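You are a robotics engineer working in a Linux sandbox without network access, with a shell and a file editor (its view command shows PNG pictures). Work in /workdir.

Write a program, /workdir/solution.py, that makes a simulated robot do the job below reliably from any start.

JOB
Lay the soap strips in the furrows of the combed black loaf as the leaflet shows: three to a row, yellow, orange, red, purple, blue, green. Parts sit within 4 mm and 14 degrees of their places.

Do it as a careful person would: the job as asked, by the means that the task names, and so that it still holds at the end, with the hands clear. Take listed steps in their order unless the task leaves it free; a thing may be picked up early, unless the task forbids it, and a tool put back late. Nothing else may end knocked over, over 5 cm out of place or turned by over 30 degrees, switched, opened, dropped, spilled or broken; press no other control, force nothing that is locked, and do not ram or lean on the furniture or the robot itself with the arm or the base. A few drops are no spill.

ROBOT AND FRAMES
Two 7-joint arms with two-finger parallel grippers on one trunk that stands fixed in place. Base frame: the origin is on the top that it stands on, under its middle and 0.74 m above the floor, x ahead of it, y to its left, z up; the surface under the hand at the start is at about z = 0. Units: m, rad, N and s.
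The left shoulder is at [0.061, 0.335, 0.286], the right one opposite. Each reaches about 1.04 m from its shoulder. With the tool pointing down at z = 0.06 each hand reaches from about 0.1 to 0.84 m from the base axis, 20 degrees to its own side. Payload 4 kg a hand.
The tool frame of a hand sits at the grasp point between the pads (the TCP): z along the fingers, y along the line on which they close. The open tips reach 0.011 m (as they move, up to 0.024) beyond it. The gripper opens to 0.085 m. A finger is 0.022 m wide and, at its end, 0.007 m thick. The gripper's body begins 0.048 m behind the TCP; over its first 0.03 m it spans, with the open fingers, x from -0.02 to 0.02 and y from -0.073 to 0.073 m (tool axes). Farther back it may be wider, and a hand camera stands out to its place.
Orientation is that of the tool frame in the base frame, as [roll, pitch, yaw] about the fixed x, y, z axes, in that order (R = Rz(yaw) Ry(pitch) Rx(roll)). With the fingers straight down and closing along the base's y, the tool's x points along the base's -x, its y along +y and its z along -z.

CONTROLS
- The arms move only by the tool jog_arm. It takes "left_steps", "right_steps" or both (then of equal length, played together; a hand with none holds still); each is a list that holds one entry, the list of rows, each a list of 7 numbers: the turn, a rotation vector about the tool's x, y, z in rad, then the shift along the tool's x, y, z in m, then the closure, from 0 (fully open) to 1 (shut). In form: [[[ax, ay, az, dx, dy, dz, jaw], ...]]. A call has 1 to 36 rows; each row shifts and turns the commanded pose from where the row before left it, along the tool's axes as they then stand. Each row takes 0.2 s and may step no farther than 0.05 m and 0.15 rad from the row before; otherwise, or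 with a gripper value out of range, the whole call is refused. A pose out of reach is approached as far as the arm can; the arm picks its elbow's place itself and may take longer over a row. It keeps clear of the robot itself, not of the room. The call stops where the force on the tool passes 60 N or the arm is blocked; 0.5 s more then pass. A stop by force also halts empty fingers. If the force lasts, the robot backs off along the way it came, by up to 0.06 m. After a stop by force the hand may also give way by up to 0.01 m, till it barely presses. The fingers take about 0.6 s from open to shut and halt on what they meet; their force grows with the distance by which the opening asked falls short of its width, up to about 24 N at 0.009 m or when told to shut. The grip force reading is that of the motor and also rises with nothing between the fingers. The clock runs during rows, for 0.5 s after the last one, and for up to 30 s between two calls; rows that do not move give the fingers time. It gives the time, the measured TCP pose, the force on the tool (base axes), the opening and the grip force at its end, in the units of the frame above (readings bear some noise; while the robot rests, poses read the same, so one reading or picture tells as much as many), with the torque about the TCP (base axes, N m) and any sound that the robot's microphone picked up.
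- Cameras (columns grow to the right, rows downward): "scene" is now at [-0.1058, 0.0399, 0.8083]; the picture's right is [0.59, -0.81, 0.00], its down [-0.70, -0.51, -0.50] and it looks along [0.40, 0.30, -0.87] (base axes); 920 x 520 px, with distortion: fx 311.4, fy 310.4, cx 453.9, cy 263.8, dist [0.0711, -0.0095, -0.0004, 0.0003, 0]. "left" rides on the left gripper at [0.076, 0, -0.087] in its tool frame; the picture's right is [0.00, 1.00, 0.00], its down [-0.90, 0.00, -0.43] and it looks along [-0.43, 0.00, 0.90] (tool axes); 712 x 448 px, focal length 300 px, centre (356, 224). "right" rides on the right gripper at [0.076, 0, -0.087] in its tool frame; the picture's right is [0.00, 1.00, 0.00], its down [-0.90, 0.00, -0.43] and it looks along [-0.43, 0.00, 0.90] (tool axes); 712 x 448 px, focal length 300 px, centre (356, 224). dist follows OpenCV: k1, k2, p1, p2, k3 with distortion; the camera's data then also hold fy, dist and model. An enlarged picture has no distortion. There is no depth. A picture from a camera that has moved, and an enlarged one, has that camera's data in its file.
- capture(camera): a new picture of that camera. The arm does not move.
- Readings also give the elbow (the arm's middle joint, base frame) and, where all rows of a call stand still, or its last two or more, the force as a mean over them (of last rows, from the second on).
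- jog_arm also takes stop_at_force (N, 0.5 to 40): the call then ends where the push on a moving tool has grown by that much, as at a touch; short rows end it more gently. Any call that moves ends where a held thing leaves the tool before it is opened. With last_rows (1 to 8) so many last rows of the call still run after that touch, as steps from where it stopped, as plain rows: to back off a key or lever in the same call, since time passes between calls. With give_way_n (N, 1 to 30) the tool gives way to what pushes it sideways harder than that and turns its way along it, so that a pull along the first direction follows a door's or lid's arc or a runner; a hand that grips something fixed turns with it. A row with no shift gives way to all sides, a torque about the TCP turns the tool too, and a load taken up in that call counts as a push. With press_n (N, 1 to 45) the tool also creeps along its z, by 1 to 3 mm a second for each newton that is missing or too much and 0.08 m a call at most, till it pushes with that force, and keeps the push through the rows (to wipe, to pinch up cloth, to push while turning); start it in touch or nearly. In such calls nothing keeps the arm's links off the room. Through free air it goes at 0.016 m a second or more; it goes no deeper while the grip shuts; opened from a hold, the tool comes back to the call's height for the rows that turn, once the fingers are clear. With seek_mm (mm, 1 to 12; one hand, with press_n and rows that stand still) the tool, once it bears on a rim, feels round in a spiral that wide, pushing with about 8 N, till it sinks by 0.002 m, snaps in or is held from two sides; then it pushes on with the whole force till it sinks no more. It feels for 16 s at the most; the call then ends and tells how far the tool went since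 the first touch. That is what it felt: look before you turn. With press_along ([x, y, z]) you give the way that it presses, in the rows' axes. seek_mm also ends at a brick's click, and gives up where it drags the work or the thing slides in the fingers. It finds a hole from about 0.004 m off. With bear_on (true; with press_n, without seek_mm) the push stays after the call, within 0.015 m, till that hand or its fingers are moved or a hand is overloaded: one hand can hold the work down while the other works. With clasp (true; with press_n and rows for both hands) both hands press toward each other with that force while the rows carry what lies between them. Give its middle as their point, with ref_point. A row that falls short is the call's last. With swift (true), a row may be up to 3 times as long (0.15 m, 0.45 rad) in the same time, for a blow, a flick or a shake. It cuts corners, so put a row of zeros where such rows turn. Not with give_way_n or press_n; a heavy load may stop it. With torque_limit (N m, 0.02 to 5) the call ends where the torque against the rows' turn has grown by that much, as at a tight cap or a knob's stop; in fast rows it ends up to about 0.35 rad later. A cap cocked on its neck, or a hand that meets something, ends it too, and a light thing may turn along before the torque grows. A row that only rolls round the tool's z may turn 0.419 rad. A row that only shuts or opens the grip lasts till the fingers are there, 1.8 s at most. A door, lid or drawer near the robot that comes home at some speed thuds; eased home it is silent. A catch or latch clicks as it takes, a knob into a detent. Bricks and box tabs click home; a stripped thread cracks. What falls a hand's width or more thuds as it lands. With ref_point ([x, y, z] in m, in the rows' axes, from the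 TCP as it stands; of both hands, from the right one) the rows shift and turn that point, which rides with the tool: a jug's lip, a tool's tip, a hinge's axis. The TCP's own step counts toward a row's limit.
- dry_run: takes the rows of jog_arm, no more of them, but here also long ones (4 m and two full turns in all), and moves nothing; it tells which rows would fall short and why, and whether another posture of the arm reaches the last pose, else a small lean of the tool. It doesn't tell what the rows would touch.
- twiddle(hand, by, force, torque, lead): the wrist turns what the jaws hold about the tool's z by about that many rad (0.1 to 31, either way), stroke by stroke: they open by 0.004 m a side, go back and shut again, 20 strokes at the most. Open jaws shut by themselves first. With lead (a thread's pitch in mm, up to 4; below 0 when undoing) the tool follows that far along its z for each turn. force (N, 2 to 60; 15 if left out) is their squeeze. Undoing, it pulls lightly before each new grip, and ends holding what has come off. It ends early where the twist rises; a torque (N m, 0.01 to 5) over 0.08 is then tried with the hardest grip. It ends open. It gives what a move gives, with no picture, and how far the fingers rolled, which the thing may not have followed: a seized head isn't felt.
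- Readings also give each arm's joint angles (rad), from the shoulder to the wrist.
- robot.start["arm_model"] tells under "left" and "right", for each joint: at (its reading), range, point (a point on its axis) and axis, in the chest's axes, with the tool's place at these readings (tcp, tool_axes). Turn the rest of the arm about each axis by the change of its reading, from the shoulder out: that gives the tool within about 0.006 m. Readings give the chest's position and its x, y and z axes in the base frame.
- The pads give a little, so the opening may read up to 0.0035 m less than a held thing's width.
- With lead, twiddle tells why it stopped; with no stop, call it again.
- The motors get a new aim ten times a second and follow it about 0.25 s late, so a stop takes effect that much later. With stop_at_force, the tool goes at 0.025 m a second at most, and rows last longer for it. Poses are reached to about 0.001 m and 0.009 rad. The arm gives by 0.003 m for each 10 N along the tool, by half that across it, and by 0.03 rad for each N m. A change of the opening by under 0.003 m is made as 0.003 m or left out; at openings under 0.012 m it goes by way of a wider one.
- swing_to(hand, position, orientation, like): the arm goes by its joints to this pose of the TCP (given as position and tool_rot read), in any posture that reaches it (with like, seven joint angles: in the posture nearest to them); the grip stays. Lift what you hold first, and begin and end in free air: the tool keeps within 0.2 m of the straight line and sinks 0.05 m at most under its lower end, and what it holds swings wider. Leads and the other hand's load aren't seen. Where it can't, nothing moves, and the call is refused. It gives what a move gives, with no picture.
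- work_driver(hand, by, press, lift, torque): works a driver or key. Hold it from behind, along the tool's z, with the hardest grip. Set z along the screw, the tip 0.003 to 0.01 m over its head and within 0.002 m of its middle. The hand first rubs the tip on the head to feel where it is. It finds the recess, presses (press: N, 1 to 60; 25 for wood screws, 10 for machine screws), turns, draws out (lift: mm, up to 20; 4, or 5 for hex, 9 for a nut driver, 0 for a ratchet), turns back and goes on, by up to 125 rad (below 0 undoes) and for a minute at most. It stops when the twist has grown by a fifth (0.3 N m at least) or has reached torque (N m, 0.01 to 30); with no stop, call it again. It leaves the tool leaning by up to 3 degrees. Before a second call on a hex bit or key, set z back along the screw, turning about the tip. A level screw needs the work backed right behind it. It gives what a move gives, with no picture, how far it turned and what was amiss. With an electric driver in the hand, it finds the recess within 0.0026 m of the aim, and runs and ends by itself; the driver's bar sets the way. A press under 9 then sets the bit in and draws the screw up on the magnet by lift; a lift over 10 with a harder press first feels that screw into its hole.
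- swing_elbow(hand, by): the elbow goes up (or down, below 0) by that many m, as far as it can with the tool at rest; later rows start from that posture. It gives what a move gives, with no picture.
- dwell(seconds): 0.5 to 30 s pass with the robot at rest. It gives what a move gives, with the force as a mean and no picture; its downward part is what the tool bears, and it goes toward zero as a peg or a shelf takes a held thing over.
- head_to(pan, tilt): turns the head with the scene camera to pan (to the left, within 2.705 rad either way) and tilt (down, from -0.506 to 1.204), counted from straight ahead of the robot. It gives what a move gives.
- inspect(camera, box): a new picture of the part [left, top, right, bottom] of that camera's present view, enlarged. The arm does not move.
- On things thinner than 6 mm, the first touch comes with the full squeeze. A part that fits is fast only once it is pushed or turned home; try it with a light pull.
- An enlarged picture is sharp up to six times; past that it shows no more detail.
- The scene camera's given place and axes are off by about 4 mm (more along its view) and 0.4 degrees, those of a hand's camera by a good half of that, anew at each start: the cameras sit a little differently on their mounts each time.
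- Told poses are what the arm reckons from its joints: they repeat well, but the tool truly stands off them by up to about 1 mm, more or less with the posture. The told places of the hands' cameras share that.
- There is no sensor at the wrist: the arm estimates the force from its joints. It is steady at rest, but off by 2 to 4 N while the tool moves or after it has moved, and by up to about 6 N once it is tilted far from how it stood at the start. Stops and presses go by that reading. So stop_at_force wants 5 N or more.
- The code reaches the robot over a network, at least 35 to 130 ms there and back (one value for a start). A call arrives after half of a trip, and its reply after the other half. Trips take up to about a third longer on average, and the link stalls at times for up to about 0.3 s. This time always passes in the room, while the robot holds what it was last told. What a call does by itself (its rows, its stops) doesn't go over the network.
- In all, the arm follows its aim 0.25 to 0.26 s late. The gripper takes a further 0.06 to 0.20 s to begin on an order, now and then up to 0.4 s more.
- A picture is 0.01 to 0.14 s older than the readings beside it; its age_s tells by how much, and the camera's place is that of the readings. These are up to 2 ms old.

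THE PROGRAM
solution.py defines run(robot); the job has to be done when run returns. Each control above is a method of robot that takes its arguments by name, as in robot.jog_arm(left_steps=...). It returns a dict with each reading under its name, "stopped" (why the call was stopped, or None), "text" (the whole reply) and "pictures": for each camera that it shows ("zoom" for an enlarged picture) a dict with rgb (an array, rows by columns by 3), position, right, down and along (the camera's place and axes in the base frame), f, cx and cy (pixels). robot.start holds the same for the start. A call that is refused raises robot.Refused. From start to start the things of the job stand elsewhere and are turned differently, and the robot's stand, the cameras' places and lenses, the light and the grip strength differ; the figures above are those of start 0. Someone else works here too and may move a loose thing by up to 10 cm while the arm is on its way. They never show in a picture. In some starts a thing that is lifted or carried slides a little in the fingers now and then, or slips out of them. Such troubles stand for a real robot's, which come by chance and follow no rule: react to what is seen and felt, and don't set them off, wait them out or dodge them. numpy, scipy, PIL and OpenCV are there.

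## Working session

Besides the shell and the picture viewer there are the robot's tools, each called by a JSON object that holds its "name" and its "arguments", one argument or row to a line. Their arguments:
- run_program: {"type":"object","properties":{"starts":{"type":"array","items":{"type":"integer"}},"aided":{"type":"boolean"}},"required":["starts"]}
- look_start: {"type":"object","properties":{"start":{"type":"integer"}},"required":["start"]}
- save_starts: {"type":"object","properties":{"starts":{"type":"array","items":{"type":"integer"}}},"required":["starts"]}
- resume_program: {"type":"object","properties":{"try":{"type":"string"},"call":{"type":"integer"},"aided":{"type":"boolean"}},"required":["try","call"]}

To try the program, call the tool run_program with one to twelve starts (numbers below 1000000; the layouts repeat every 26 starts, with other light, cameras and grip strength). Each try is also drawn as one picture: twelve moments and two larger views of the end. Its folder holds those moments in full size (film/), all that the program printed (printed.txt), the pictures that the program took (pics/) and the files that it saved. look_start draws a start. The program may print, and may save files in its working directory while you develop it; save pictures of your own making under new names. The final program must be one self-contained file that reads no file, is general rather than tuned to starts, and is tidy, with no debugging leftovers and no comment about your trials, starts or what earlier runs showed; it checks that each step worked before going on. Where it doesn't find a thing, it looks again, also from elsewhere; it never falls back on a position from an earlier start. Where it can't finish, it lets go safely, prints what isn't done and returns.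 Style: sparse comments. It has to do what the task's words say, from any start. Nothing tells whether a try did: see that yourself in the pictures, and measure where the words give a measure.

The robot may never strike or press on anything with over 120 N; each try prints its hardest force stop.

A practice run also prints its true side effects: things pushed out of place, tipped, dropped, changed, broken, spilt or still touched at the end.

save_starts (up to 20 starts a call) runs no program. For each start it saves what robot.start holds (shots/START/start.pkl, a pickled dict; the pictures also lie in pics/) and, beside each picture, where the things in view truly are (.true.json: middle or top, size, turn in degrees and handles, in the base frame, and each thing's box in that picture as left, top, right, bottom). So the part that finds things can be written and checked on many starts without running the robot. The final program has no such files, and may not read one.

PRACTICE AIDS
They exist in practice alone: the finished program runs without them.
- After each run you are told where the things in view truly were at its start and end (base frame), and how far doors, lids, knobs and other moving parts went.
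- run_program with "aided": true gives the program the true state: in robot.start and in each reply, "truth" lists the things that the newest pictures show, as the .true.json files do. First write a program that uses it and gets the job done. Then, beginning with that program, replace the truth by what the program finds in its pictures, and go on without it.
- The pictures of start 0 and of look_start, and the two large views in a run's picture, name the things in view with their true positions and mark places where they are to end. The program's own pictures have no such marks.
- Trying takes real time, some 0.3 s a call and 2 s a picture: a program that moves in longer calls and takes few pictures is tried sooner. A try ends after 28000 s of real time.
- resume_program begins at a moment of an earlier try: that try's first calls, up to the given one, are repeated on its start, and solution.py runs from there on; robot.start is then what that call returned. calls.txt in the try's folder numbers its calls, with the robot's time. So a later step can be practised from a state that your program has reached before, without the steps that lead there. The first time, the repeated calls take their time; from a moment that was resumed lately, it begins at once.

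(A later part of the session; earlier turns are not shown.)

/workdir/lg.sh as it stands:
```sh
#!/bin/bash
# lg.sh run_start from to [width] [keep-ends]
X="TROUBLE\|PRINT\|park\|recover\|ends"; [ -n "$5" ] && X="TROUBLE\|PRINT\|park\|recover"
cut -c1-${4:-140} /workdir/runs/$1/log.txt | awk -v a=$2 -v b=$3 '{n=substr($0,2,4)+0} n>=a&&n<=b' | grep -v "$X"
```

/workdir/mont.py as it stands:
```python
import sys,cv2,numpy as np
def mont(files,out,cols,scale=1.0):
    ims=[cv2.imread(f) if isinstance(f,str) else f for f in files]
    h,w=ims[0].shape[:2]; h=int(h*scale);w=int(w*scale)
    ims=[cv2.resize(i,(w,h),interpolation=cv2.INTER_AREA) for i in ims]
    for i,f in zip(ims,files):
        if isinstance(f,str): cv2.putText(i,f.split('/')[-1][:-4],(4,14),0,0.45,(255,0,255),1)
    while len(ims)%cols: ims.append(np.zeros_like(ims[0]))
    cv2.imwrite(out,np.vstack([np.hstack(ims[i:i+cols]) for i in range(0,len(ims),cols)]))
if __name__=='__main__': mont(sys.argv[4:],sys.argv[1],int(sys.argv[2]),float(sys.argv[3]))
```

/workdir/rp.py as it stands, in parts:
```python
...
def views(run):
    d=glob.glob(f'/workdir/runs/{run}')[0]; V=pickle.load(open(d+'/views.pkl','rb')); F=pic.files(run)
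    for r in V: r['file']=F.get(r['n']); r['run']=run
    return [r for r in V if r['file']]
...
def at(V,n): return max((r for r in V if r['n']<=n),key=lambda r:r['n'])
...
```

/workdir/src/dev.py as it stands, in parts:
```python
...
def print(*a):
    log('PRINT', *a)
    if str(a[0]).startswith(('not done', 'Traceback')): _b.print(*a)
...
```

```bash
cd /workdir && sed -n 330,720p src/d_job.py
```

```text
                if self.travel(o.arm, o.poses[i], o.q[i]):
                    return self.observe(o.arm)
                refusals += 1
        return None

    def look_at(self, strip, arm):
        points = apply(strip.pose, SHAPE[[0, 8, 16, 24, 4, 12, 20, 28]])
        outlooks = [self.outlook(a, points, 0.045, (0.2, 0.27)) for a in (arm, self.other(arm))]
        jitter = np.random.default_rng(self.pictures)
        self.look_from_best(outlooks, [
            o.shown.mean(1) ** 8 / (o.arm.effort(o.q) + 15 * o.span + self.switch_cost(o.arm) + 4 * (o.arm is not arm)
                                    + min(strip.failures, 3) * jitter.random(len(o.q))) for o in outlooks])
        strip.failures += not strip.checked

    def missing(self, colour):
        return 3 - sum(colour_of(slot) == colour for slot in self.laid) - sum(s.colour == colour for s in self.strips)

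    def over_bench(self, poses):
        """Whether a strip that slipped from a hand at these poses would fall on the open bench."""
        room = clearance(poses[:, None, :3, 3] * (1, 1, 0), 0, self.fixtures(), 0.1)
        outside = np.linalg.norm(poses[:, None, :2, 3] - self.cells[self.weights == 1, :2], axis=-1).min(1)
        return (room > 0.05) & (outside < 0.025) & (poses[:, 2, 3] < 0.25)

    def look_further(self):
        """Look at a part of the bench that has not been seen; whether there was one."""
        arms = [arm for arm in self.arms if arm.held is not None] or self.arms
        for arm in arms:
            if arm not in self.outlooks:
                self.outlooks[arm] = self.outlook(arm, self.cells, 0.1, (0.28, 0.38))
        outlooks = [self.outlooks[arm] for arm in arms]
        gains = [o.shown @ (self.weights * ~self.seen) * (o.arm.held is None or self.over_bench(o.poses))
                 for o in outlooks]
        return self.look_from_best(outlooks, [(gain > 0.25) * gain / (2 + o.arm.effort(o.q) + self.switch_cost(o.arm))
                                              for o, gain in zip(outlooks, gains)]) is not None

    def survey(self, enough):
        for _ in range(16):
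            if enough() or not self.look_further():
                break
        return enough()

    # -- choosing what to do

    def grips(self, pose, arms, table, solids, margin=MARGIN):
        """Grips of a table that fit a strip at this pose, cheapest first."""
        options = []
        for arm in arms:
            poses = pose @ table[0]
            q, ok = arm.solve(poses)
            which = np.flatnonzero(ok)
            room = arm.room(poses[which], solids, OPEN, q=q[which]) if len(which) else []
            for i, gap in zip(which, room):
                if gap >= margin:
                    strain = max(0, abs(q[i, 6]) - 2.5) + max(0, 0.4 - q[i, 5])
                    cost = 200 * max(0, 0.014 - gap) + 3 * strain + 0.5 * arm.effort(q[i]) + self.switch_cost(arm)
                    options.append(SimpleNamespace(arm=arm, grip=table[0][i], held=table[1][i], q=q[i],
                                                   cost=table[2][i] + cost))
        return sorted(options, key=lambda option: option.cost)

    def way_out(self, option, pose, solids):
        """Find the straight way by which the hand comes to a grip and leaves with the strip."""
        arm, at = option.arm, pose @ option.grip
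        needed = min(0.003, clearance(apply(pose, SPINE)[None], WIDTH / 2, solids)[0] - 0.0005)
        back = -at[:3, 2]
        for away in (back, np.array([0, 0, 1.0]), (back + [0, 0, 1]) / 2):
            hover = shifted(at, 0.09 * away)
            (q,), (ok,) = arm.solve(hover[None])
            way = line(at, hover)[::3]
            if (ok and abs(q - option.q).max() < 1 and arm.room(way, solids, OPEN).min() >= MARGIN
                    and clearance(apply(way @ inv(option.grip), SPINE), WIDTH / 2, solids).min() >= needed):
                option.away, option.hover, option.q_hover = 0.09 * away, hover, q
                return True
        return False

    def options(self, strip, lay=True, tables=(UPRIGHT_GRIPS, LEANING_GRIPS), arms=None):
        """Workable grips on a strip, cheapest first; those marked direct can lay it at once."""
        solids = self.solids(without=strip)
        for table in tables:
            options = self.grips(strip.pose, arms or self.arms, table, solids)
            for option in options:
                option.level = lay and option.grip[2, 2] < -0.9999
                option.direct = option.level and option.arm in self.placers
                option.cost += 6 * (not option.direct) + 2 * strip.failures
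            jitter = np.random.default_rng(strip.failures).random(len(options)) * 2 * min(strip.failures, 4)
            for i in np.argsort([option.cost for option in options] + jitter)[:60]:
                if self.way_out(options[i], strip.pose, solids):
                    yield options[i]

    def can_grip(self, pose, arms, table, solids, margin):
        return any(self.way_out(option, pose, solids) for option in self.grips(pose, arms, table, solids, margin)[:6])

    # -- handling a strip

    def screened(self, strip, tool):
        eye = (tool @ CAMERA)[:3, 3]
        return any(s.blocks(eye, apply(strip.pose, SHAPE) - eye, 0.005).any() for s in self.fixtures())

    def lower(self, arm, goal, away, guarded):
        """Go down a straight way, feeling for contact over the last part."""
        if guarded < away[2]:
            arm.move(shifted(goal, away * guarded / away[2]))
        arm.move(goal, 0.01, stop_at_force=10)

    def close_on(self, arm, strip, held):
        arm.grip(0.0)
        if not 0.0105 < arm.width < 0.018:
            raise Trouble(f'the fingers found no {strip.colour} strip between them')
        arm.held, arm.load = facing(held, np.eye(4)), strip

    def release(self, arm, opening, then):
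        arm.held = None
        self.tumbled = self.tumbled - {arm.load.colour} | ({arm.load.colour} if arm.load.tumbled else set())
        arm.grip(opening)
        arm.move(then)

    def pick(self, strip, lay=True, **which):
        """Take up a strip. Returns the grip used, or None if things have to be planned anew."""
        for option in itertools.islice(self.options(strip, lay, **which), 14):
            arm, screened = option.arm, self.screened(strip, option.hover)
            if screened and not strip.checked:
                return self.look_at(strip, arm)
            arm.opening = OPEN
            if self.travel(arm, option.hover, option.q_hover, [line(option.hover, strip.pose @ option.grip)]):
                break
        else:
            strip.failures += not lay
            return self.drag(strip) if lay else None
        planned, view = strip.pose, self.observe(arm)
        if strip not in self.strips or (np.array(apart(planned, strip.pose)) > (0.006, 0.09)).any():
            return None
        if not strip.checked:
            return self.look_at(strip, arm)
        option.posture = None
        if strip.tumbled and option.level and not screened:
            option.posture = posture(arm.close_up(view, apply(strip.pose, SHAPE)), strip.colour, strip.pose)
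        goal, solids = strip.pose @ option.grip, self.solids(without=strip)
        gap = arm.room(line(goal, shifted(goal, option.away))[::3], solids, OPEN).min()
        strip.failures += 1
        if gap < MARGIN - 0.001:
            return None
        for other in self.strips:
            other.checked = False
        if gap < 0.012:
            arm.move(shifted(goal, option.away))
        self.lower(arm, goal, option.away, 0.02 if gap > 0.012 else 0.07)
        arm.settle(goal, 0.0008)
        self.close_on(arm, strip, option.held)
        self.strips.remove(strip)
        option.width = arm.width
        if arm.width > 0.0138:
            strip.tumbled = True
        elif option.posture and option.posture.upright:
            strip.tumbled = False
        option.direct = option.direct and not strip.tumbled and self.measure_hold(arm)
        arm.move(shifted(arm.pose, option.away))
        return option

    def measure_hold(self, arm):
        """Measure how the strip sits in the fingers, still on the bench; whether it can be laid so."""
        view, lying = arm.view(), arm.pose @ arm.held
        lying[2, 3] = 0
        mask = view.mask(arm.load.colour) & view.silhouette(apply(lying, SHAPE * (1.2, 1.4, 1)))
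        front, rear = strip_ends(view, arm.load.colour, lying)
        if mask.sum() < 300 or not abs(front - rear) < 0.003:
            return not self.wary
        fit = fit_strip([Outline(view, mask, np.zeros_like(mask), lying)], lying)
        arm.asides.append((inv(lying) @ fit.pose)[1, 3])
        arm.held = inv(arm.pose) @ lying @ frame((front + rear) / 2, np.median(arm.asides))
        return True

    def check_hold(self, arm, view, width):
        """Follow a slide of the strip along the fingers; whether it is still held well enough to lay."""
        along = slide(view, arm.load.colour, arm.pose @ arm.held)
        if abs(along) > 0.0012:
            arm.held = arm.held @ frame(along)
        return abs(arm.width - width) < 0.0006 and not (self.wary and np.isnan(along))

    def turn_over(self, option):
        """Give the held strip a quarter turn toward upright, and put it down."""
        arm = option.arm
        taker = self.hand_over(arm, np.sign(option.posture.top @ (arm.pose @ arm.held)[:3, 1]))
        taker.load.tumbled = not (option.posture.on_side and 0.014 < option.width < 0.0151)
        self.set_down(taker)

    def hand_over(self, arm, side):
        """Pass the held strip to the other hand, which comes at it from this side (+1 or -1 along its y)."""
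        taker, solids = self.other(arm), self.solids()
        turned = arm.held @ frame(z=WIDTH / 2, roll=-side * np.pi / 2) @ frame(z=-HEIGHT / 2)
        spots = self.cells[self.weights == 1][::3]
        spots = spots[clearance(spots[:, None], 0, mould_solids(self.mould), 0.1) > 0.08]
        spot, z, yaw, lean = grid(np.arange(len(spots)), (0.1, 0.17, 0.24), AROUND, deg((30, 45, 60)))
        gives = frame(*spots[spot, :2].T, z, yaw, roll=side * lean) @ inv(arm.held)
        q, ok = arm.solve(gives)
        gives, q, z = gives[ok], q[ok], z[ok]
        gripped = inv(arm.held)[0, 3]
        grip = tool_at(frame(gripped - np.copysign(0.03, gripped), 0, 0.005, np.array([0, np.pi])))
        takes = ((gives @ turned)[:, None] @ grip).reshape(-1, 4, 4)
        back = frame(z=-0.09)
        q_take, ok = taker.solve(takes @ back)
        q, z = np.repeat(q, 2, 0), np.repeat(z, 2)
        strain = sum(np.maximum(0, np.abs(joints[:, 3:] - (1.4, 0, 1.1, 0)) - (0.8, 1.5, 0.6, 2.4)).sum(1)
                     for joints in (q, q_take))
        between = np.linalg.norm(arm.links(q)[:, None] - taker.links(q_take)[:, :, None], axis=-1).min((1, 2))
        ok &= between > 0.22
        order = np.flatnonzero(ok)[np.argsort((8 * strain + 8 * z - 10 * between + 0.3 * arm.effort(q))[ok])]
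        tries = 0
        for i in order[:300]:
            give, take = gives[i // 2], takes[i]
            ways = [(a, np.stack([T, T @ back]), *a.solve(np.stack([T, T @ back]), seed))
                    for a, T, seed in ((arm, give, q[i]), (taker, take, q_take[i]))]
            if not all(solved.all() and a.room(poses, solids, OPEN, q=joints).min() > 0.025
                       for a, poses, joints, solved in ways):
                continue
            tries += 1
            taker.opening = OPEN
            if tries > 6:
                break
            if (self.travel(arm, give, q[i], [line(give, give @ back)])
                    and self.go(taker, take @ back, q_take[i], [line(take @ back, take)])):
                take = arm.pose @ turned @ grip[i % 2]
                taker.move(take, 0.015)
                taker.settle(take)
                self.close_on(taker, arm.load, inv(taker.pose) @ arm.pose @ turned)
                self.release(arm, OPEN, arm.pose @ back)
                return taker
        raise Trouble('the hands cannot meet')

    def lay(self, option, slot):
        """Carry the held strip in from the bare side to its seat. Returns False if it has to be gripped anew."""
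        arm = option.arm

        def way_in(mould, turn, out):
            goal = self.seat(slot, mould) @ turn @ dipped(arm.held)
            above = raised(goal, 0.017)
            return shifted(above, -(FURROWS[slot[0]] + out) * mould[:3, 0] + (0, 0, 0.004)), above, goal

        ways, outs = (np.eye(4), FLIP) * 4, np.repeat((0.1, 0.08, 0.06, 0.04), 2)
        gates = np.stack([way_in(self.mould, turn, out)[0] for turn, out in zip(ways, outs)])
        q, ok = arm.solve(gates)
        for i in np.argsort(arm.effort(q) + 2 * (abs(q[:, 6]) > 2.6) - 40 * outs):
            gate, above, goal = way_in(self.mould, ways[i], outs[i])
            if ok[i] and self.travel(arm, gate, q[i], [line(gate, above), line(above, goal)]):
                break
        else:
            return False
        view = arm.view()
        mould = self.check_mould(arm, view)
        if self.wary and apart(self.seat(slot, mould), self.seat(slot))[0] > 0.0025:
            arm.calibrated = False
        if not (arm.calibrated and self.check_hold(arm, view, option.width)):
            return False
        _, above, goal = way_in(mould, ways[i], outs[i])
        self.unsure = True
        arm.follow([line(arm.pose, above), above[None], line(above, goal)], 0.025)
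        view = arm.view()
        pushed = (self.seat(slot, self.check_mould(arm, view)) - self.seat(slot, mould))[:3, 3] @ mould[:3, 0]
        blocked = arm.pose[2, 3] > goal[2, 3] + 0.003 or abs(pushed) > 0.003
        if blocked or not self.check_hold(arm, view, option.width):
            arm.follow([line(arm.pose, above), line(above, gate)], 0.02)
            self.unsure, self.setbacks = blocked, self.setbacks + blocked
            return False
        arm.settle(way_in(mould, ways[i], outs[i])[2], 0.0005)
        self.release(arm, LOOSE, overhead(self.seat(slot, mould) @ ways[i] @ FLIP))
        self.unsure = not self.seat_well(arm, slot, self.seat(slot, mould))
        if self.unsure:
            self.tumbled.add(colour_of(slot))
        return True

    def spots(self, arm, solids, fussy):
        """Free places for the held strip, with the way down to them; if fussy, only those good to lay it from."""
        cell, yaw = grid(np.flatnonzero(self.seen), AROUND)
        spots = frame(*self.cells[cell, :2].T, 0, yaw)
        free = clearance(apply(spots, SPINE), 0, solids, 0.04)
        unknown = np.linalg.norm(self.cells[:, None] - self.cells[~self.seen], axis=-1).min(1, initial=1)
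        keep = (free > 0.022) & (unknown[cell] > 0.05) & ((self.weights[cell] > 0.5) | (not fussy))
        spots, free, grip = spots[keep], free[keep], inv(arm.held)
        q, ok = arm.solve(spots @ grip)
        spots, free, q = spots[ok], free[ok], q[ok]
        cost = 0.5 * arm.effort(q) + 3 * np.linalg.norm(spots[:, :2, 3] - self.mould[:2, 3], axis=1) - 60 * free
        if fussy:
            cost += 99 * ~np.any([placer.solve(spots @ plain, slack=-0.15)[1]
                                  for placer in self.placers for plain in PLAIN_GRIPS[0]], 0)
        for i in np.argsort(cost)[:min(250, (cost < 50).sum())]:
            way = SimpleNamespace(arm=arm, grip=grip, q=q[i], goal=raised(spots[i] @ grip, 0.001))
            if (arm.room(spots[i, None] @ grip, solids, OPEN, q=q[i, None])[0] > 0.008
                    and (not fussy or self.grips(spots[i], self.placers, PLAIN_GRIPS, solids, 0.012))
                    and self.way_out(way, spots[i], solids)):
                yield way

    def set_down(self, arm, keep_clear=()):
        """Put the held strip on a free spot of the bench."""
        for fussy in (True, True, False, False):
            for way in itertools.islice(self.spots(arm, self.solids() + list(keep_clear), fussy), 6):
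                if self.travel(arm, way.hover, way.q_hover, [line(way.hover, way.goal)]):
                    self.lower(arm, way.goal, way.away, 0.02)
                    self.release(arm, OPEN, way.hover)
                    self.observe(arm)
                    return
            if not self.look_further() and not fussy:
                self.park(arm)
        raise Trouble('there is no free spot to put a strip down')

    def lanes(self, strip, hands, pushes, cost):
        """Straight moves that a strip could make, each with the hand poses that could bring it about, best first."""
        fixtures, others = self.fixtures(), [s for s in self.strips if s is not strip]
        room = hand_room(hands, fixtures)
        margin = np.clip(room - 0.001, 0.0015, MARGIN)
        cost = cost + 600 * np.maximum(0, 0.004 - hand_room(hands, [strip_solid(s.pose) for s in others]))
        along = deg(np.add.outer((90, -90), (0, -2, 2, -4.5, 4.5, -8, 8)).ravel())
        angles = np.r_[heading(self.bench) + np.r_[along, AROUND], heading(strip.pose) + np.array([0, np.pi])]
        steps = np.arange(0, 0.33, 0.02)
        for way in frame(yaw=angles)[:, :3, 0]:
            poses = shifted(np.tile(strip.pose, (len(steps), 1, 1)), steps[:, None] * way)
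            spines, local = apply(poses, SPINE), way @ strip.pose[:3, :3]
            free = clearance(spines, WIDTH / 2, fixtures)
            rubs = free < min(0.004, free[0] - 0.0005)
            gaps = {s: clearance(spines, 0, [strip_solid(s.pose)]) - WIDTH / 2 for s in others}
            # pressing fingers that lean toward a sideways move slide off the strip's top
            sliding = (hands[:, :3, 2] @ way < -0.05) & (abs(local[0]) < 0.98)
            risk = np.where(pushes.any(1), np.where(pushes[:, 0], 800, 50) * (1 - pushes @ local), 99 * sliding)
            alive, least = np.flatnonzero((risk < 8) & (room > margin)), room.copy()
            for k in range(1, len(steps)):
                if rubs[k] and abs(local[0]) > 0.8 or not len(alive):   # moved sideways, it turns past what it meets
                    break
                least[alive] = np.minimum(least[alive], hand_room(shifted(hands[alive], steps[k] * way), fixtures))
                alive = alive[least[alive] > margin[alive]]
                if len(alive) and not rubs[k]:
                    costs = (cost + risk)[alive] + np.interp(least[alive], (0, MARGIN, 0.012), (9, 3, 0))
                    blockers = [s for s in others if gaps[s][:k + 1].min() < min(0.012, gaps[s][0] - 0.001)]
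                    yield SimpleNamespace(move=steps[k] * way, poses=poses[:k + 1], blockers=blockers, margin=margin,
                                          order=alive[np.argsort(costs)],
                                          cost=8 * steps[k] + 4 * len(blockers) + 6 * rubs[:k].any() + costs.min())

    def drags(self, strip):
        """Strokes that bring a strip to where it can be gripped, the best first; then those that only make it freer."""
        fixtures, others = self.fixtures(), [s for s in self.strips if s is not strip]
        tables = press_table(heading(self.bench) - heading(strip.pose)), push_table()
        hands, pushes, cost = map(np.concatenate, zip(*tables))
        hands = strip.pose @ hands
        tried = [hand for pose, hand in self.strokes if apart(pose, strip.pose)[0] < 0.015]
        for hand in tried:
            cost = cost + 4 * (np.linalg.norm((hands - hand)[:, :3, 3], axis=1) < 0.015)
        lanes = sorted(self.lanes(strip, hands, pushes, cost), key=lambda lane: lane.cost) if len(tried) < 6 else []

        def freedom(move):
            return (hand_room(shifted(hands[::2], move), fixtures) > MARGIN).sum()

        def useful():
            for lane in lanes:
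                solids = fixtures + [strip_solid(s.pose) for s in others if s not in lane.blockers]
                if self.can_grip(lane.poses[-1], self.arms, END_GRIPS, solids, 0.009):
                    yield lane
            now = freedom(0)
            gains = [(freedom(lane.move) - now, lane) for lane in lanes[:60]]
            yield from (lane for gain, lane in sorted(gains, key=lambda pair: pair[1].cost - pair[0]) if gain > 1)

        for lane, arm in ((lane, arm) for lane in useful() for arm in sorted(self.arms, key=self.reluctance)):
            stops = [shifted(hands[lane.order] @ frame(z=-back), t * lane.move)
                     for t, back in ((0, 0.13), (0, 0), (1, 0), (1, 0.13))]
            q, ok = arm.solve(stops[0])
            for stop in stops[1:]:
                ok &= arm.solve(stop, q)[1]
            for k in np.flatnonzero(ok)[:2]:
                i, legs = lane.order[k], [line(a[k], b[k]) for a, b in zip(stops, stops[1:])]
                if hand_room(np.concatenate(legs[::2])[::3], fixtures).min() > lane.margin[i]:
                    under = [s for s in others
                             if pushes[i, 0] and hand_room(hands[i, None], [strip_solid(s.pose)])[0] < 0.002]
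                    yield SimpleNamespace(arm=arm, q=q[k], legs=legs, move=lane.move, poses=lane.poses,
                                          blockers=lane.blockers + under, force=9 if pushes[i, 0] else 35)

    def drag(self, strip):
        """Move a strip out of a spot that is too tight for the fingers."""
        for plan in itertools.islice(self.drags(strip), 40):
            arm = plan.arm
            if plan.blockers:
                if not any(self.options(plan.blockers[0])):
                    continue
                option = self.pick(plan.blockers[0], lay=False)
                return option and self.set_down(option.arm, [strip_solid(pose) for pose in plan.poses])
            if not strip.checked:
                return self.look_at(strip, arm)
            arm.opening = 0.0
            if self.travel(arm, plan.legs[0][0], plan.q, plan.legs):
                break
        else:
            return self.rake(strip)
        planned = strip.pose
        self.observe(arm)
        if strip in self.strips and apart(planned, strip.pose)[0] < 0.003:
            strip.checked = strip.whole = False
            self.strokes.append((planned, plan.legs[0][-1]))
```

```bash
cd /workdir && sed -n 720,1040p src/d_job.py; cat src/dev.py src/x_slip.py rp.py
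```

```text
            self.strokes.append((planned, plan.legs[0][-1]))
            self.tumbled |= {strip.colour} if strip.tumbled else set()
            self.stroke(arm, plan.legs[0][-1], plan.move, 0.13, plan.force)
            strip.pose = plan.poses[-1]
            self.observe(arm)

    def stroke(self, arm, touch, move, back, force=35):
        """Set the shut fingertips against a strip, take it along slowly and draw them back."""
        away = -touch[:3, 2]
        self.lower(arm, shifted(touch, 0.007 * away), (back - 0.007) * away, 0.7 * back * away[2])
        arm.follow([line(arm.pose, touch), line(touch, shifted(touch, move))], 0.003, stop_at_force=force)
        arm.move(shifted(touch, move + back * away), 0.02)

    def rakes(self, strip, arm, held):
        """Ways to hook a strip from behind with a held one: in, back and out again."""
        solids = self.solids(without=strip)
        reach, steep = grid(np.arange(0.017, -0.035, -0.003), deg((47, 51, 55, 59)))
        lying = strip.pose if strip.pose[:3, 1] @ self.bench[:3, 0] > 0 else strip.pose @ FLIP
        low = lying @ frame(0, reach, 0.003, np.pi / 2, steep) @ frame(-LENGTH / 2) @ inv(held)
        high = raised(low[steep == steep.max()], 0.047)
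        room, gate = arm.room(low, solids, WIDTH, held), high[np.argmax(arm.room(high, solids, WIDTH, held))]
        first = np.argmax(room - (reach < reach[0]))
        for last in np.flatnonzero((room > 0.005) & (reach < 0) & ((inv(self.bench) @ lying)[0, 3] > 0.1))[::-1]:
            stops = np.stack([raised(gate, 0.07), gate, low[first], low[last], gate, raised(gate, 0.07)])
            legs = [line(a, b) for a, b in zip(stops, stops[1:])]
            q, ok = arm.solve(stops)
            if ok.all() and arm.room(np.concatenate(legs), solids, WIDTH, held).min() > 0.004:
                yield legs, q[0]

    def rake(self, strip):
        """Draw a strip out from under the leaflet's ledge, with another strip for a longer finger."""
        held = next(held for held in RAKE_GRIPS[1] if held[0, 0] > 0 and held[0, 3] > 0)
        which = dict(tables=[RAKE_GRIPS], arms=[arm for arm in self.arms if any(self.rakes(strip, arm, held))])
        helpers = {s: next((o.cost for o in self.options(s, **which)), np.inf)
                   for s in self.strips if s is not strip and which['arms']}
        if min(helpers.values(), default=np.inf) == np.inf:
            strip.failures += 1
            self.setbacks += strip.failures > 3
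            self.look_at(strip, self.placers[0])
            raise Trouble(f'a {strip.colour} strip lies out of reach')
        if strip.scale > 0.0011 or not strip.whole and not strip.failures:
            return self.look_at(strip, which['arms'][0])
        option = self.pick(min(helpers, key=helpers.get), lay=False, **which)
        if not option:
            return
        arm = option.arm
        for legs, q in itertools.islice(self.rakes(strip, arm, arm.held), 4):
            if self.travel(arm, legs[0][0], q, legs):
                arm.follow(legs, 0.005, stop_at_force=10)
                strip.checked = strip.whole = False
                break
        strip.failures += 1
        self.set_down(arm)
        self.look_at(strip, arm)

    # -- the strips on the loaf

    def hover_over(self, pose):
        """Bring a hand over a strip on the loaf, ready to look at it, press on it or grip it."""
        hovers = np.stack([overhead(pose), overhead(pose @ FLIP)])
        for arm in sorted(self.placers, key=self.reluctance):
            q, ok = arm.solve(hovers)
            for i in np.argsort(arm.effort(q)):
                arm.opening = NARROW
                if ok[i] and self.travel(arm, hovers[i], q[i], [line(hovers[i], hovers[i] @ frame(0.028, 0, 0.09))]):
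                    return arm
        raise Trouble('a strip on the loaf is out of reach')

    def shove(self, arm, pose, move):
        arm.grip(0.0)
        tips = frame(*pose[:2, 3], pose[2, 3] + HEIGHT - 0.003, heading(arm.pose @ DOWN))
        self.stroke(arm, tool_at(tips), move, 0.085)
        arm.opening = NARROW
        arm.move(arm.pose @ frame(-0.028))

    def seat_well(self, arm, slot, seat, fallen=False):
        """With a hand over it: see that a strip lies upright in its seat, and draw it along the furrow if need be."""
        seat, colour = facing(seat, arm.pose), colour_of(slot)
        self.laid.discard(slot)
        for nudges in range(3):
            view = arm.view()
            self.check_mould(arm, view)
            if not covers(view, colour, seat):
                return False
            ends = strip_ends(view, colour, seat)
            off = ends.mean() if abs(ends[0] - ends[1]) < 0.003 else min(ends[np.isfinite(ends)], key=abs, default=0)
            lying = seat @ frame(off)
            lies = posture(arm.close_up(view, apply(lying, SHAPE)), colour, lying)
            if lies.rolled or fallen and not lies.upright or abs(lies.aside) > 0.0028:
                return False
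            if abs(off) < 0.0028 or nudges == 2:
                self.laid.add(slot)
                return True
            self.shove(arm, lying, -off * seat[:3, 0])

    def overlook(self):
        """Two pictures of the whole loaf, taken well apart."""
        points = apply(self.mould, rectangle((0.06, 0.15), 0.114))
        outlooks = [self.outlook(arm, points, 0.05, (0.32, 0.38)) for arm in self.placers if arm.calibrated] or \
                   [self.outlook(self.placers[0], points, 0.05, (0.32, 0.38))]
        views = []
        for _ in range(2):
            spread = [np.all([abs(((o.poses @ CAMERA)[:, :3, 3] - v.eye) @ self.mould[:3, 0]) > 0.09 for v in views], 0)
                      for o in outlooks]
            views.append(self.look_from_best(outlooks, [
                o.shown.all(1) * far / (o.arm.effort(o.q) + 15 * o.span + 3 * self.switch_cost(o.arm))
                for o, far in zip(outlooks, spread)]))
            if views[-1] is None:
                raise Trouble('the loaf cannot be looked over')
        mould = fit_rim(views, self.mould)[0]
        if np.abs(rectangle(RIM_INNER, 0) - apply(inv(mould) @ self.mould, rectangle(RIM_INNER, 0))).max() > 0.002:
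            self.mould = mould
        return views

    def astray(self, views, colour):
        own = [slot for slot in SLOTS if colour_of(slot) == colour]
        pose = find_astray(views, colour, self.mould, [self.seat(slot) for slot in own if slot in self.laid])
        free = [self.seat(slot) for slot in own if slot not in self.laid]
        if pose is None:
            pose = next((seat for seat in free if all(covers(view, colour, seat) for view in views)), None)
        return pose

    def tidy_loaf(self):
        """Check the strips that were laid, and deal with any that lies astray on the loaf."""
        for attempt in itertools.count():
            views = self.overlook()
            self.laid = {slot for slot in self.laid if any(covers(v, colour_of(slot), self.seat(slot)) for v in views)}
            self.askew &= self.laid
            strays = ((colour, self.astray(views, colour)) for colour in COLOURS if self.missing(colour) > 0)
            colour, pose = next((stray for stray in strays if stray[1] is not None), (None, None))
            if colour is None or attempt > 4 or self.mends > 24:
                break
            self.mends += 1
            self.attempt(self.mend, views, colour, pose, attempt)
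        if colour and (slot := self.own_seat(colour, pose)):
            self.laid.add(slot)
            self.askew.add(slot)
        self.unsure = False

    def furrow_of(self, pose, above):
        """The furrow in which a strip lies, at most so far above its floor."""
        u, _, z = (inv(self.mould) @ pose)[:3, 3]
        level = z < FLOOR_Z + above and apart(pose, self.seat((0, 0)))[1] < 0.06
        return next((row for row, middle in enumerate(FURROWS) if level and abs(u - middle) < 0.005), None)

    def own_seat(self, colour, pose):
        """The nearest free seat of a strip that lies in the furrow of its colour."""
        row = self.furrow_of(pose, 0.006)
        free = [slot for slot in SLOTS if slot[0] == row and colour_of(slot) == colour and slot not in self.laid]
        return min(free, key=lambda slot: apart(self.seat(slot), pose)[0], default=None)

    def mend(self, views, colour, pose, attempt):
        """Seat a stray strip if it lies in its own furrow and can be made to lie well; else take it off."""
        arm = self.hover_over(pose)
        closer = self.astray(views + [arm.view()], colour)
        pose = pose if closer is None else closer
        u, v, _ = (inv(self.mould) @ pose)[:3, 3]
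        if self.furrow_of(pose, 0.003) is not None:
            pose = self.mould @ frame(u, v, FLOOR_Z, np.pi / 2)
        slot = self.own_seat(colour, pose)
        if slot and abs(SEATS[slot[1]] - v) > 0.01 and attempt < 2:
            return self.shove(arm, pose, (SEATS[slot[1]] - v) * self.mould[:3, 1])
        if slot and self.seat_well(arm, slot, self.seat(slot), fallen=True):
            return
        if not self.retrieve(arm, colour, pose):
            across = self.mould[:3, 0] * (-1) ** attempt   # a stroke over its top rights a strip that only leans
            self.shove(arm, raised(shifted(pose, -0.007 * across), 0.0015), 0.009 * across)

    def retrieve(self, arm, colour, pose):
        """Take a strip off the loaf to the bench; whether the fingers had room for that."""
        pose = facing(pose, arm.pose @ DOWN)
        offsets = np.array((0, -0.015, 0.015, -0.03, 0.03))
        fingers = [apply(pose, [[(x - 0.01, y, 0.009), (x + 0.01, y, 0.009)] for x in offsets])
                   for y in (0.013, -0.013)]
        neighbours = [strip_solid(self.seat(slot)) for slot in self.laid]
        crowded = np.any([clearance(finger, 0, neighbours) < 0.003 for finger in fingers], 0)
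        left, right = (1 * (clearance(finger, 0, rim_solids(self.mould)) < 0.003) for finger in fingers)
        i = np.argmin(3 * crowded + left + right + abs(offsets))
        lean = deg(14) * (left[i] - right[i])   # away from the rim
        middle = frame(*apply(pose, [(offsets[i], 0, HEIGHT / 2)])[0], heading(pose), roll=lean)
        goal = tool_at(middle @ frame(z=GRIP_Z - HEIGHT / 2))
        hover, near = goal @ frame(z=-0.085), goal @ frame(z=-0.014)
        (q,), (ok,) = arm.solve(hover[None], arm.q)
        if crowded[i] or not (ok and self.travel(arm, hover, q, [line(hover, goal)])):
            return False
        arm.move(near, stop_at_force=10)
        arm.settle(near)
        with suppress(Trouble):
            arm.move(goal, 0.002, stop_at_force=7)
        try:
            self.close_on(arm, Strip(colour, True, pose), inv(arm.pose) @ middle @ frame(-offsets[i], 0, -HEIGHT / 2))
        except Trouble:
            arm.grip(NARROW)
        arm.move(hover, 0.015)
        if arm.held is not None:
            self.set_down(arm)
        return True

    # -- the whole job

    def recover(self):
        """After trouble: draw the hands back, put down what they hold, and find what has fallen."""
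        reply = self.robot.dwell(seconds=0.5)
        busy = [arm for arm in self.arms if not arm.parked or arm.held is not None]
        for arm in busy:
            arm.read(reply)
            if arm.held is not None and (arm.width < 0.006 or arm.pose[2, 3] < 0.06):
                self.tumbled.add(arm.load.colour)
                self.falls.append((arm.load.colour, arm.pose))
                arm.held = None
        for arm in sorted(busy, key=lambda arm: arm.held is not None):
            if arm.held is None and 0.005 < arm.width < NARROW:
                arm.grip(NARROW + 0.003)
            if arm.pose[2, 3] < 0.17 or len(busy) > 1:
                arm.move(shifted(arm.pose, -0.08 * arm.pose[:3, 2]), 0.015)
        if self.cells is None:
            return
        for arm in busy:
            if arm.held is not None:
                self.set_down(arm)
        if busy and not busy[0].parked:
            self.observe(busy[0])

    def find_fallen(self):
        for colour, where in self.falls:
            if self.missing(colour) > 0:
                self.doubt(where, 0.25)
            self.unsure |= clearance(where[None, None, :3, 3] * (1, 1, 0), 0, mould_solids(self.mould), 0.1)[0] < 0.06
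        fallen, self.falls = [colour for colour, _ in self.falls], []
        for _ in range(3):
            if self.unsure:
                self.attempt(self.tidy_loaf)
        self.survey(lambda: all(self.missing(colour) <= 0 for colour in fallen))

    def attempt(self, step, *args):
        """Do a step; if it fails, get back to a safe state. Returns whether it ran through."""
        try:
            step(*args)
            return True
        except Exception as trouble:
            print(trouble)
        for _ in range(4):
            try:
                self.recover()
                break
            except Exception as trouble:
                print(trouble)
        return False

    def search(self, colour):
        def enough():
            return any(s.colour == colour for s in self.strips)
        if not self.survey(enough):
            self.tidy_loaf()
        if not enough() and self.missing(colour) > 0:
            self.seen[:], self.outlooks = False, {}
        return self.survey(enough) if self.missing(colour) > 0 else enough()

    def advance(self, slot):
        """One step toward filling a slot."""
        self.find_fallen()
        for strip in [s for s in self.strips if s.failures > 6]:
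            self.forget(strip)
        if slot in self.laid:
            return
        if not self.search(colour_of(slot)):
            self.setbacks += 1
            return
        strip = min((s for s in self.strips if s.colour == colour_of(slot)),
                    key=lambda s: next((o.cost for o in self.options(s)), 20 + 2 * s.failures))
        best = next(self.options(strip), None)
        if best and best.direct and not best.arm.calibrated:
            self.calibrate(best.arm)
        option = self.pick(strip)
        if option and strip.tumbled and option.posture:
            self.turn_over(option)
        elif option and not (option.direct and option.arm.calibrated and self.lay(option, slot)):
            self.regrips += option.level and not strip.tumbled
            self.set_down(option.arm)

    def fill(self, slot):
        self.setbacks = self.regrips = 0
        for _ in range(30):
            if slot in self.laid or self.setbacks > 1 or self.steps > 250:
                break
            self.steps += 1
            self.attempt(self.advance, slot)

    def free_stuck(self):
        for _ in range(12):
            stuck = [s for s in self.strips if s.failures < 4 and not any(self.options(s))]
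            if not stuck:
                break
            self.attempt(self.drag, min(stuck, key=lambda s: s.failures))

    def work(self):
        if not any(self.attempt(self.find_mould) for _ in range(3)):
            return
        self.attempt(self.survey, lambda: all(self.missing(colour) <= 0 for colour in COLOURS))
        for _ in range(2):
            self.free_stuck()
            for slot in SLOTS:
                self.fill(slot)
            self.attempt(self.tidy_loaf)
            if len(self.laid) == len(SLOTS):
                break


def run(robot):
    job = Job(robot)
    job.work()
    for arm in job.arms:
        if arm.held is not None:
            job.attempt(job.set_down, arm)
        if not arm.parked:
            job.attempt(job.park, arm)
    for slot in sorted(set(SLOTS) - job.laid | job.askew):
        fault = 'lies askew in' if slot in job.askew else 'is not in'
        print(f'not done: {colour_of(slot)} strip {slot[1] + 1} {fault} its furrow')
import time as _time, traceback as _tb
np.set_printoptions(precision=4, suppress=True, linewidth=200)
CAP = 1700
class Proxy:
    def __init__(s, r):
        s.r, s.start, s.Refused, s.n, s.clock, s.truth = r, r.start, r.Refused, 0, 0, r.start.get('truth')
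        s.counts = {}
    def __getattr__(s, name):
        def call(**k):
            s.n += 1; s.counts[name] = s.counts.get(name, 0) + 1
            if s.clock > CAP or s.n > 2 * CAP: raise KeyboardInterrupt
            rep = getattr(s.r, name)(**k)
            s.clock = rep.get('clock', s.clock)
            if rep.get('truth'): s.truth = rep['truth']
            if name == 'dry_run' and 'fall short' in rep['text']: log('   dry:', rep['text'][:230].replace('\n', ' '))
            if name != 'dry_run' and 'out of reach' in rep['text']: log('   REACH', [l[:260] for l in rep['text'].split('\n') if 'out of reach' in l], [a.q for a in JOB.arms])
            if rep.get('stopped'): log('   STOP', rep['stopped'])
            for l in rep['text'].split('\n'):
                if 'sound' in l.lower() or 'heard' in l.lower(): log('   SOUND', l[:200])
            return rep
        return call
PX = None
import pickle as _pk, builtins as _b
LOG = open('log.txt', 'w'); VIEWS = []; JOB = None
def log(*a): _b.print(f'[{PX.n:4d} {PX.clock:6.1f}]', *a, file=LOG, flush=True)
def print(*a):
    log('PRINT', *a)
    if str(a[0]).startswith(('not done', 'Traceback')): _b.print(*a)
_init = Job.__init__
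def init(self, robot):
    global JOB
    JOB = self; _init(self, robot)
Job.__init__ = init
_view = Arm.view
def view(self, box=None):
    v = _view(self, box)
    VIEWS.append(dict(n=PX.n, side=self.side, pose=self.pose, mount=self.mount, width=self.width, cast=self.cast, mould=JOB.mould, bench=JOB.bench,
                      laid=set(JOB.laid), held=self.held, truth=things(), box=box, strips=[(s.colour, s.pose) for s in JOB.strips]))
    return v
Arm.view = view
_ends = strip_ends
def strip_ends(view, colour, pose):
    r = _ends(view, colour, pose); log('    ends', np.round(np.array(r) * 1000, 1)); return r
def near(colour, pose, d=.03):
    T = [t for t in things() if t['name'].startswith(colour) and np.linalg.norm(t['centre'][:2] - pose[:2, 3]) < d]
    if not T: return ''
    t = min(T, key=lambda t: np.linalg.norm(t['centre'][:2] - pose[:2, 3]))
    return f"true {np.round((t['centre'][:2] - pose[:2,3])*1000,1)} z {t['centre'][2]} yaw {t['yaw']} tilt {t.get('tilt')}"
_posture = posture
def posture(view, colour, pose):
    r = _posture(view, colour, pose); log('  POSTURE', 'ROLLED' if r.rolled else '', r.upright, r.on_side, round(r.aside * 1000, 1), near(colour, pose)); VIEWS[-1].update(kind='posture', colour=colour, strip=pose); return r
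_astray = find_astray
def find_astray(views, colour, mould, seats):
    r = _astray(views, colour, mould, seats)
    log('  ASTRAY', colour, None if r is None else ((inv(mould) @ r)[:3, 3], np.degrees(heading(r)).round(), near(colour, r))); return r
def desc(x):
    if isinstance(x, Strip): return x.colour if x.pose is None else f'{x.colour}({x.pose[0,3]:.3f},{x.pose[1,3]:.3f},{np.degrees(heading(x.pose)):.0f})'
    if isinstance(x, Arm): return x.side
    if isinstance(x, SimpleNamespace):
        if hasattr(x, 'grip'): return f'<{x.arm.side} direct={getattr(x,"direct",None)} gap={getattr(x,"gap",0)*1000:.0f} w={getattr(x,"width",0):.4f} at={x.grip[0,3]:.3f} p={np.degrees(np.arcsin(x.grip[0,2])):.0f} r={np.degrees(np.arcsin(x.grip[1,2])):.0f}>'
        return '<..>'
    if isinstance(x, float): return f'{x:.4f}'
    if isinstance(x, (tuple, bool, str, int, type(None))): return str(x)
    return type(x).__name__
def traced(cls, name, after=None):
    f = getattr(cls, name)
    def g(self, *a, **k):
        log(name, *map(desc, a))
        try: r = f(self, *a, **k)
        except Trouble as t:
            log(' ', name, 'TROUBLE', t); raise
        if after: after(self, r, *a)
        return r
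    setattr(cls, name, g)
def things():
    t = PX.truth or []
    return [x for x in (t['things'] if isinstance(t, dict) else t) if 'strip' in x['name']]
def _cal(job, r, arm): log('  mould', job.mould[:2, 3], np.degrees(heading(job.mould)).round(2), 'mount', arm.mount, 'cast', arm.cast, 'views', len(r))
def _sur(job, r, *a): log('  known', len(job.strips), 'seen', job.seen.mean().round(2), r, *map(desc, job.strips))
def _pick(job, r, *a): log('  ->', desc(r), '' if r is None else f'held {r.arm.held[:2,3]} q {r.arm.q}')
for n in ('drag', 'set_down', 'recover', 'look_at', 'park', 'refind_mould', 'swing', 'turn_over', 'tidy_loaf', 'shove', 'retrieve', 'forget', 'rake', 'mend'): traced(Job, n)
traced(Job, 'calibrate', _cal); traced(Job, 'pick', _pick)
traced(Job, 'lay', lambda job, r, *a: None if r else log('  -> REFUSED'))
_survey = Job.survey
def survey(self, enough):
    if enough(): return True
    log('survey'); r = _survey(self, enough); _sur(self, r); return r
Job.survey = survey
_sw = Job.seat_well
def seat_well(self, arm, slot, seat, **k):
    r = _sw(self, arm, slot, seat, **k); log('  judge', slot, r, near(colour_of(slot), seat, .04)); return r
Job.seat_well = seat_well
_attempt = Job.attempt
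def attempt(self, step, *args):
    def guarded(*a):
        try: return step(*a)
        except Trouble: raise
        except Exception: log('BUG', _tb.format_exc()[-700:]); raise
    return _attempt(self, guarded, *args)
Job.attempt = attempt
_run = run
def run(robot):
    global PX
    PX = Proxy(robot)
    try: _run(PX)
    except KeyboardInterrupt: print('not done: CAP')
    except Exception: log(_tb.format_exc()); print('Traceback', _tb.format_exc()[-300:])
    log('END', PX.counts, 'cpu', round(_time.process_time()))
    _pk.dump(VIEWS, open('views.pkl', 'wb'))
CAP = 1900
RNG = None
_jog = Arm.jog
def jog(self, rows, **options):
    global RNG
    if RNG is None: RNG = np.random.default_rng(int(abs(JOB.robot.start['pictures']['scene']['f']) * 1000))
    other = JOB.other(self)
    if self.held is not None and other.held is None and len(rows) > 6 and not options and PX.clock < 1100 and RNG.random() < 0.008 * len(rows):
        k = int(RNG.integers(2, len(rows)))
        rows = [r[:6] + [r[6] if i < k - 2 else 0.7] for i, r in enumerate(rows[:k + 1])]
        held, self.held = self.held, None
        try:
            _jog(self, rows); _jog(self, [[0.0] * 6 + [1.0]])
        finally: self.held = held
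        log('INJECT', self.load.colour, (inv(JOB.mould) @ self.pose)[:3, 3])
        raise Trouble('injected slip')
    return _jog(self, rows, **options)
Arm.jog = jog
# replay of saved views: V=views('020_start2'); v=mk(rec)
import pickle,glob,os,build,geo,pic,sys
exec(build.s)
np.set_printoptions(precision=4, suppress=True, linewidth=200)
def views(run):
    d=glob.glob(f'/workdir/runs/{run}')[0]; V=pickle.load(open(d+'/views.pkl','rb')); F=pic.files(run)
    for r in V: r['file']=F.get(r['n']); r['run']=run
    return [r for r in V if r['file']]
def mk(r):
    v=View(geo.load(r['file'][:-4]),r['pose'],r['mount'],r['width']); v.balance(r['cast']); return v
def at(V,n): return max((r for r in V if r['n']<=n),key=lambda r:r['n'])
def crop(r,x0=286,x1=426,y0=100,y1=400,k=2):
    im=cv2.imread(r['file'])[y0:y1,x0:x1]; im=cv2.resize(im,None,fx=k,fy=k,interpolation=cv2.INTER_CUBIC)
    cv2.putText(im,f"{r['run'][-2:]}:{r['n']}",(2,14),0,.5,(255,0,255),1); return im
```

```bash
cd /workdir && ./lg.sh 035_start116 35 200 170 | grep -v "SOUND\|held thing" | head -90; cat > t9.py <<'E'
from rp import *
import mont
V=views('035_start116')
fs=[at(V,n)['file'] for n in (56,59,103,147,168,183)]
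print(fs)
mont.mont(fs,'t.png',3,0.8)
r=at(V,59)
for t in r['truth']: print(t['name'],t['centre'],t['yaw'],t.get('tilt'))
E
python t9.py
```

```text
[  35   51.0]   -> <left direct=False gap=0 w=0.0132 at=0.030 p=0 r=-10> held [0.03 0.  ] q [-0.744  0.335  0.787  2.323 -0.389  0.796 -1.491]
[  35   51.0] set_down left
[  42   59.7] pick yellow(0.478,0.552,119)
[  50   67.5]   -> <left direct=True gap=0 w=0.0127 at=-0.022 p=0 r=0> held [0.0212 0.0007] q [-0.215  0.607  0.356  1.691 -0.258  0.89  -1.41 ]
[  50   67.5] lay <left direct=True gap=0 w=0.0127 at=-0.022 p=0 r=0> (0, 0)
[  53   70.0] INJECT yellow [-0.0548  0.2522  0.1444]
[  56   73.1] forget yellow(0.379,0.516,3)
[  56   73.1] survey
[  59   77.1] forget purple(0.366,0.565,12)
[  98  139.5]   known 17 seen 0.86 False yellow(0.167,0.307,101) red(0.136,0.413,-0) blue(0.273,0.117,97) orange(0.034,0.114,76) green(0.255,0.359,5) purple(0.262,0.249,3
[  98  139.5] pick yellow(0.400,0.551,101)
[ 103  147.1] forget yellow(0.400,0.551,101)
[ 103  147.1]   -> None 
[ 103  147.1] pick yellow(0.167,0.307,101)
[ 115  168.4]   -> <right direct=False gap=0 w=0.0127 at=-0.030 p=0 r=5> held [ 0.03 -0.  ] q [ 1.07   1.03  -0.703  0.984  0.518  1.321  0.122]
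[ 115  168.4] set_down right
[ 122  177.8] pick yellow(0.509,-0.015,30)
[ 132  197.4]   -> <left direct=True gap=0 w=0.0127 at=-0.030 p=0 r=0> held [0.0291 0.0006] q [ 0.576  0.773 -0.234  1.347  0.188  1.044 -1.37 ]
[ 132  197.4] lay <left direct=True gap=0 w=0.0127 at=-0.030 p=0 r=0> (0, 0)
[ 144  208.8]   POSTURE  True False -1.1 true [2.3 0.3] z 0.099 yaw 91.0 tilt 0
[ 144  208.8]   judge (0, 0) True true [2.3 0.1] z 0.099 yaw 91.0 tilt 0
[ 144  208.8] survey
[ 147  213.4] forget purple(0.366,0.565,11)
[ 159  225.8]   known 15 seen 0.86 False red(0.136,0.413,-0) blue(0.273,0.117,97) orange(0.034,0.114,76) green(0.254,0.358,5) purple(0.262,0.249,33) blue(0.261,0.425,177)
[ 159  225.8] tidy_loaf
[ 165  229.8]   ASTRAY yellow None
[ 165  229.8] pick yellow(0.403,0.561,91)
[ 168  234.3] forget yellow(0.403,0.561,91)
[ 168  234.3]   -> None 
[ 168  234.3] survey
[ 174  241.8] forget purple(0.366,0.566,13)
[ 180  248.9]   known 16 seen 0.86 True red(0.136,0.413,-0) blue(0.273,0.117,97) orange(0.034,0.114,76) green(0.254,0.358,5) purple(0.262,0.249,33) blue(0.261,0.425,177) 
[ 180  248.9] pick yellow(0.401,0.550,103)
[ 183  253.1] forget yellow(0.401,0.550,103)
[ 183  253.1]   -> None 
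[ 183  253.1] survey
[ 189  258.9] forget purple(0.367,0.566,13)
[ 198  271.4]   known 15 seen 0.87 False red(0.136,0.413,-0) blue(0.273,0.117,97) orange(0.034,0.114,76) green(0.255,0.357,5) purple(0.264,0.248,33) blue(0.261,0.425,177)
[ 198  271.4] tidy_loaf
['/workdir/runs/035_start116/pics/067_left.png', '/workdir/runs/035_start116/pics/071_left.png', '/workdir/runs/035_start116/pics/124_left.png', '/workdir/runs/035_start116/pics/173_left.png', '/workdir/runs/035_start116/pics/196_left.png', '/workdir/runs/035_start116/pics/212_left.png']
yellow soap strip [0.166, 0.307, 0.007] 101.0 0
yellow soap strip [0.404, 0.551, 0.021] 90.0 90
yellow soap strip [0.379, 0.517, 0.007] 3.0 0
orange soap strip [0.172, 0.512, 0.007] -87.0 0
orange soap strip [0.034, 0.114, 0.007] 76.0 0
orange soap strip [0.454, 0.045, 0.007] -13.0 0
red soap strip [0.107, 0.035, 0.007] 44.0 0
red soap strip [0.136, 0.414, 0.007] 179.0 0
red soap strip [0.185, 0.187, 0.007] -9.0 0
purple soap strip [0.255, 0.578, 0.007] 6.0 0
purple soap strip [0.367, 0.565, 0.007] -168.0 0
purple soap strip [0.263, 0.249, 0.007] 33.0 0
blue soap strip [0.261, 0.425, 0.007] -3.0 0
blue soap strip [0.273, 0.116, 0.007] 97.0 0
blue soap strip [0.359, -0.028, 0.007] -35.0 0
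green soap strip [0.213, 0.061, 0.007] 125.0 0
```

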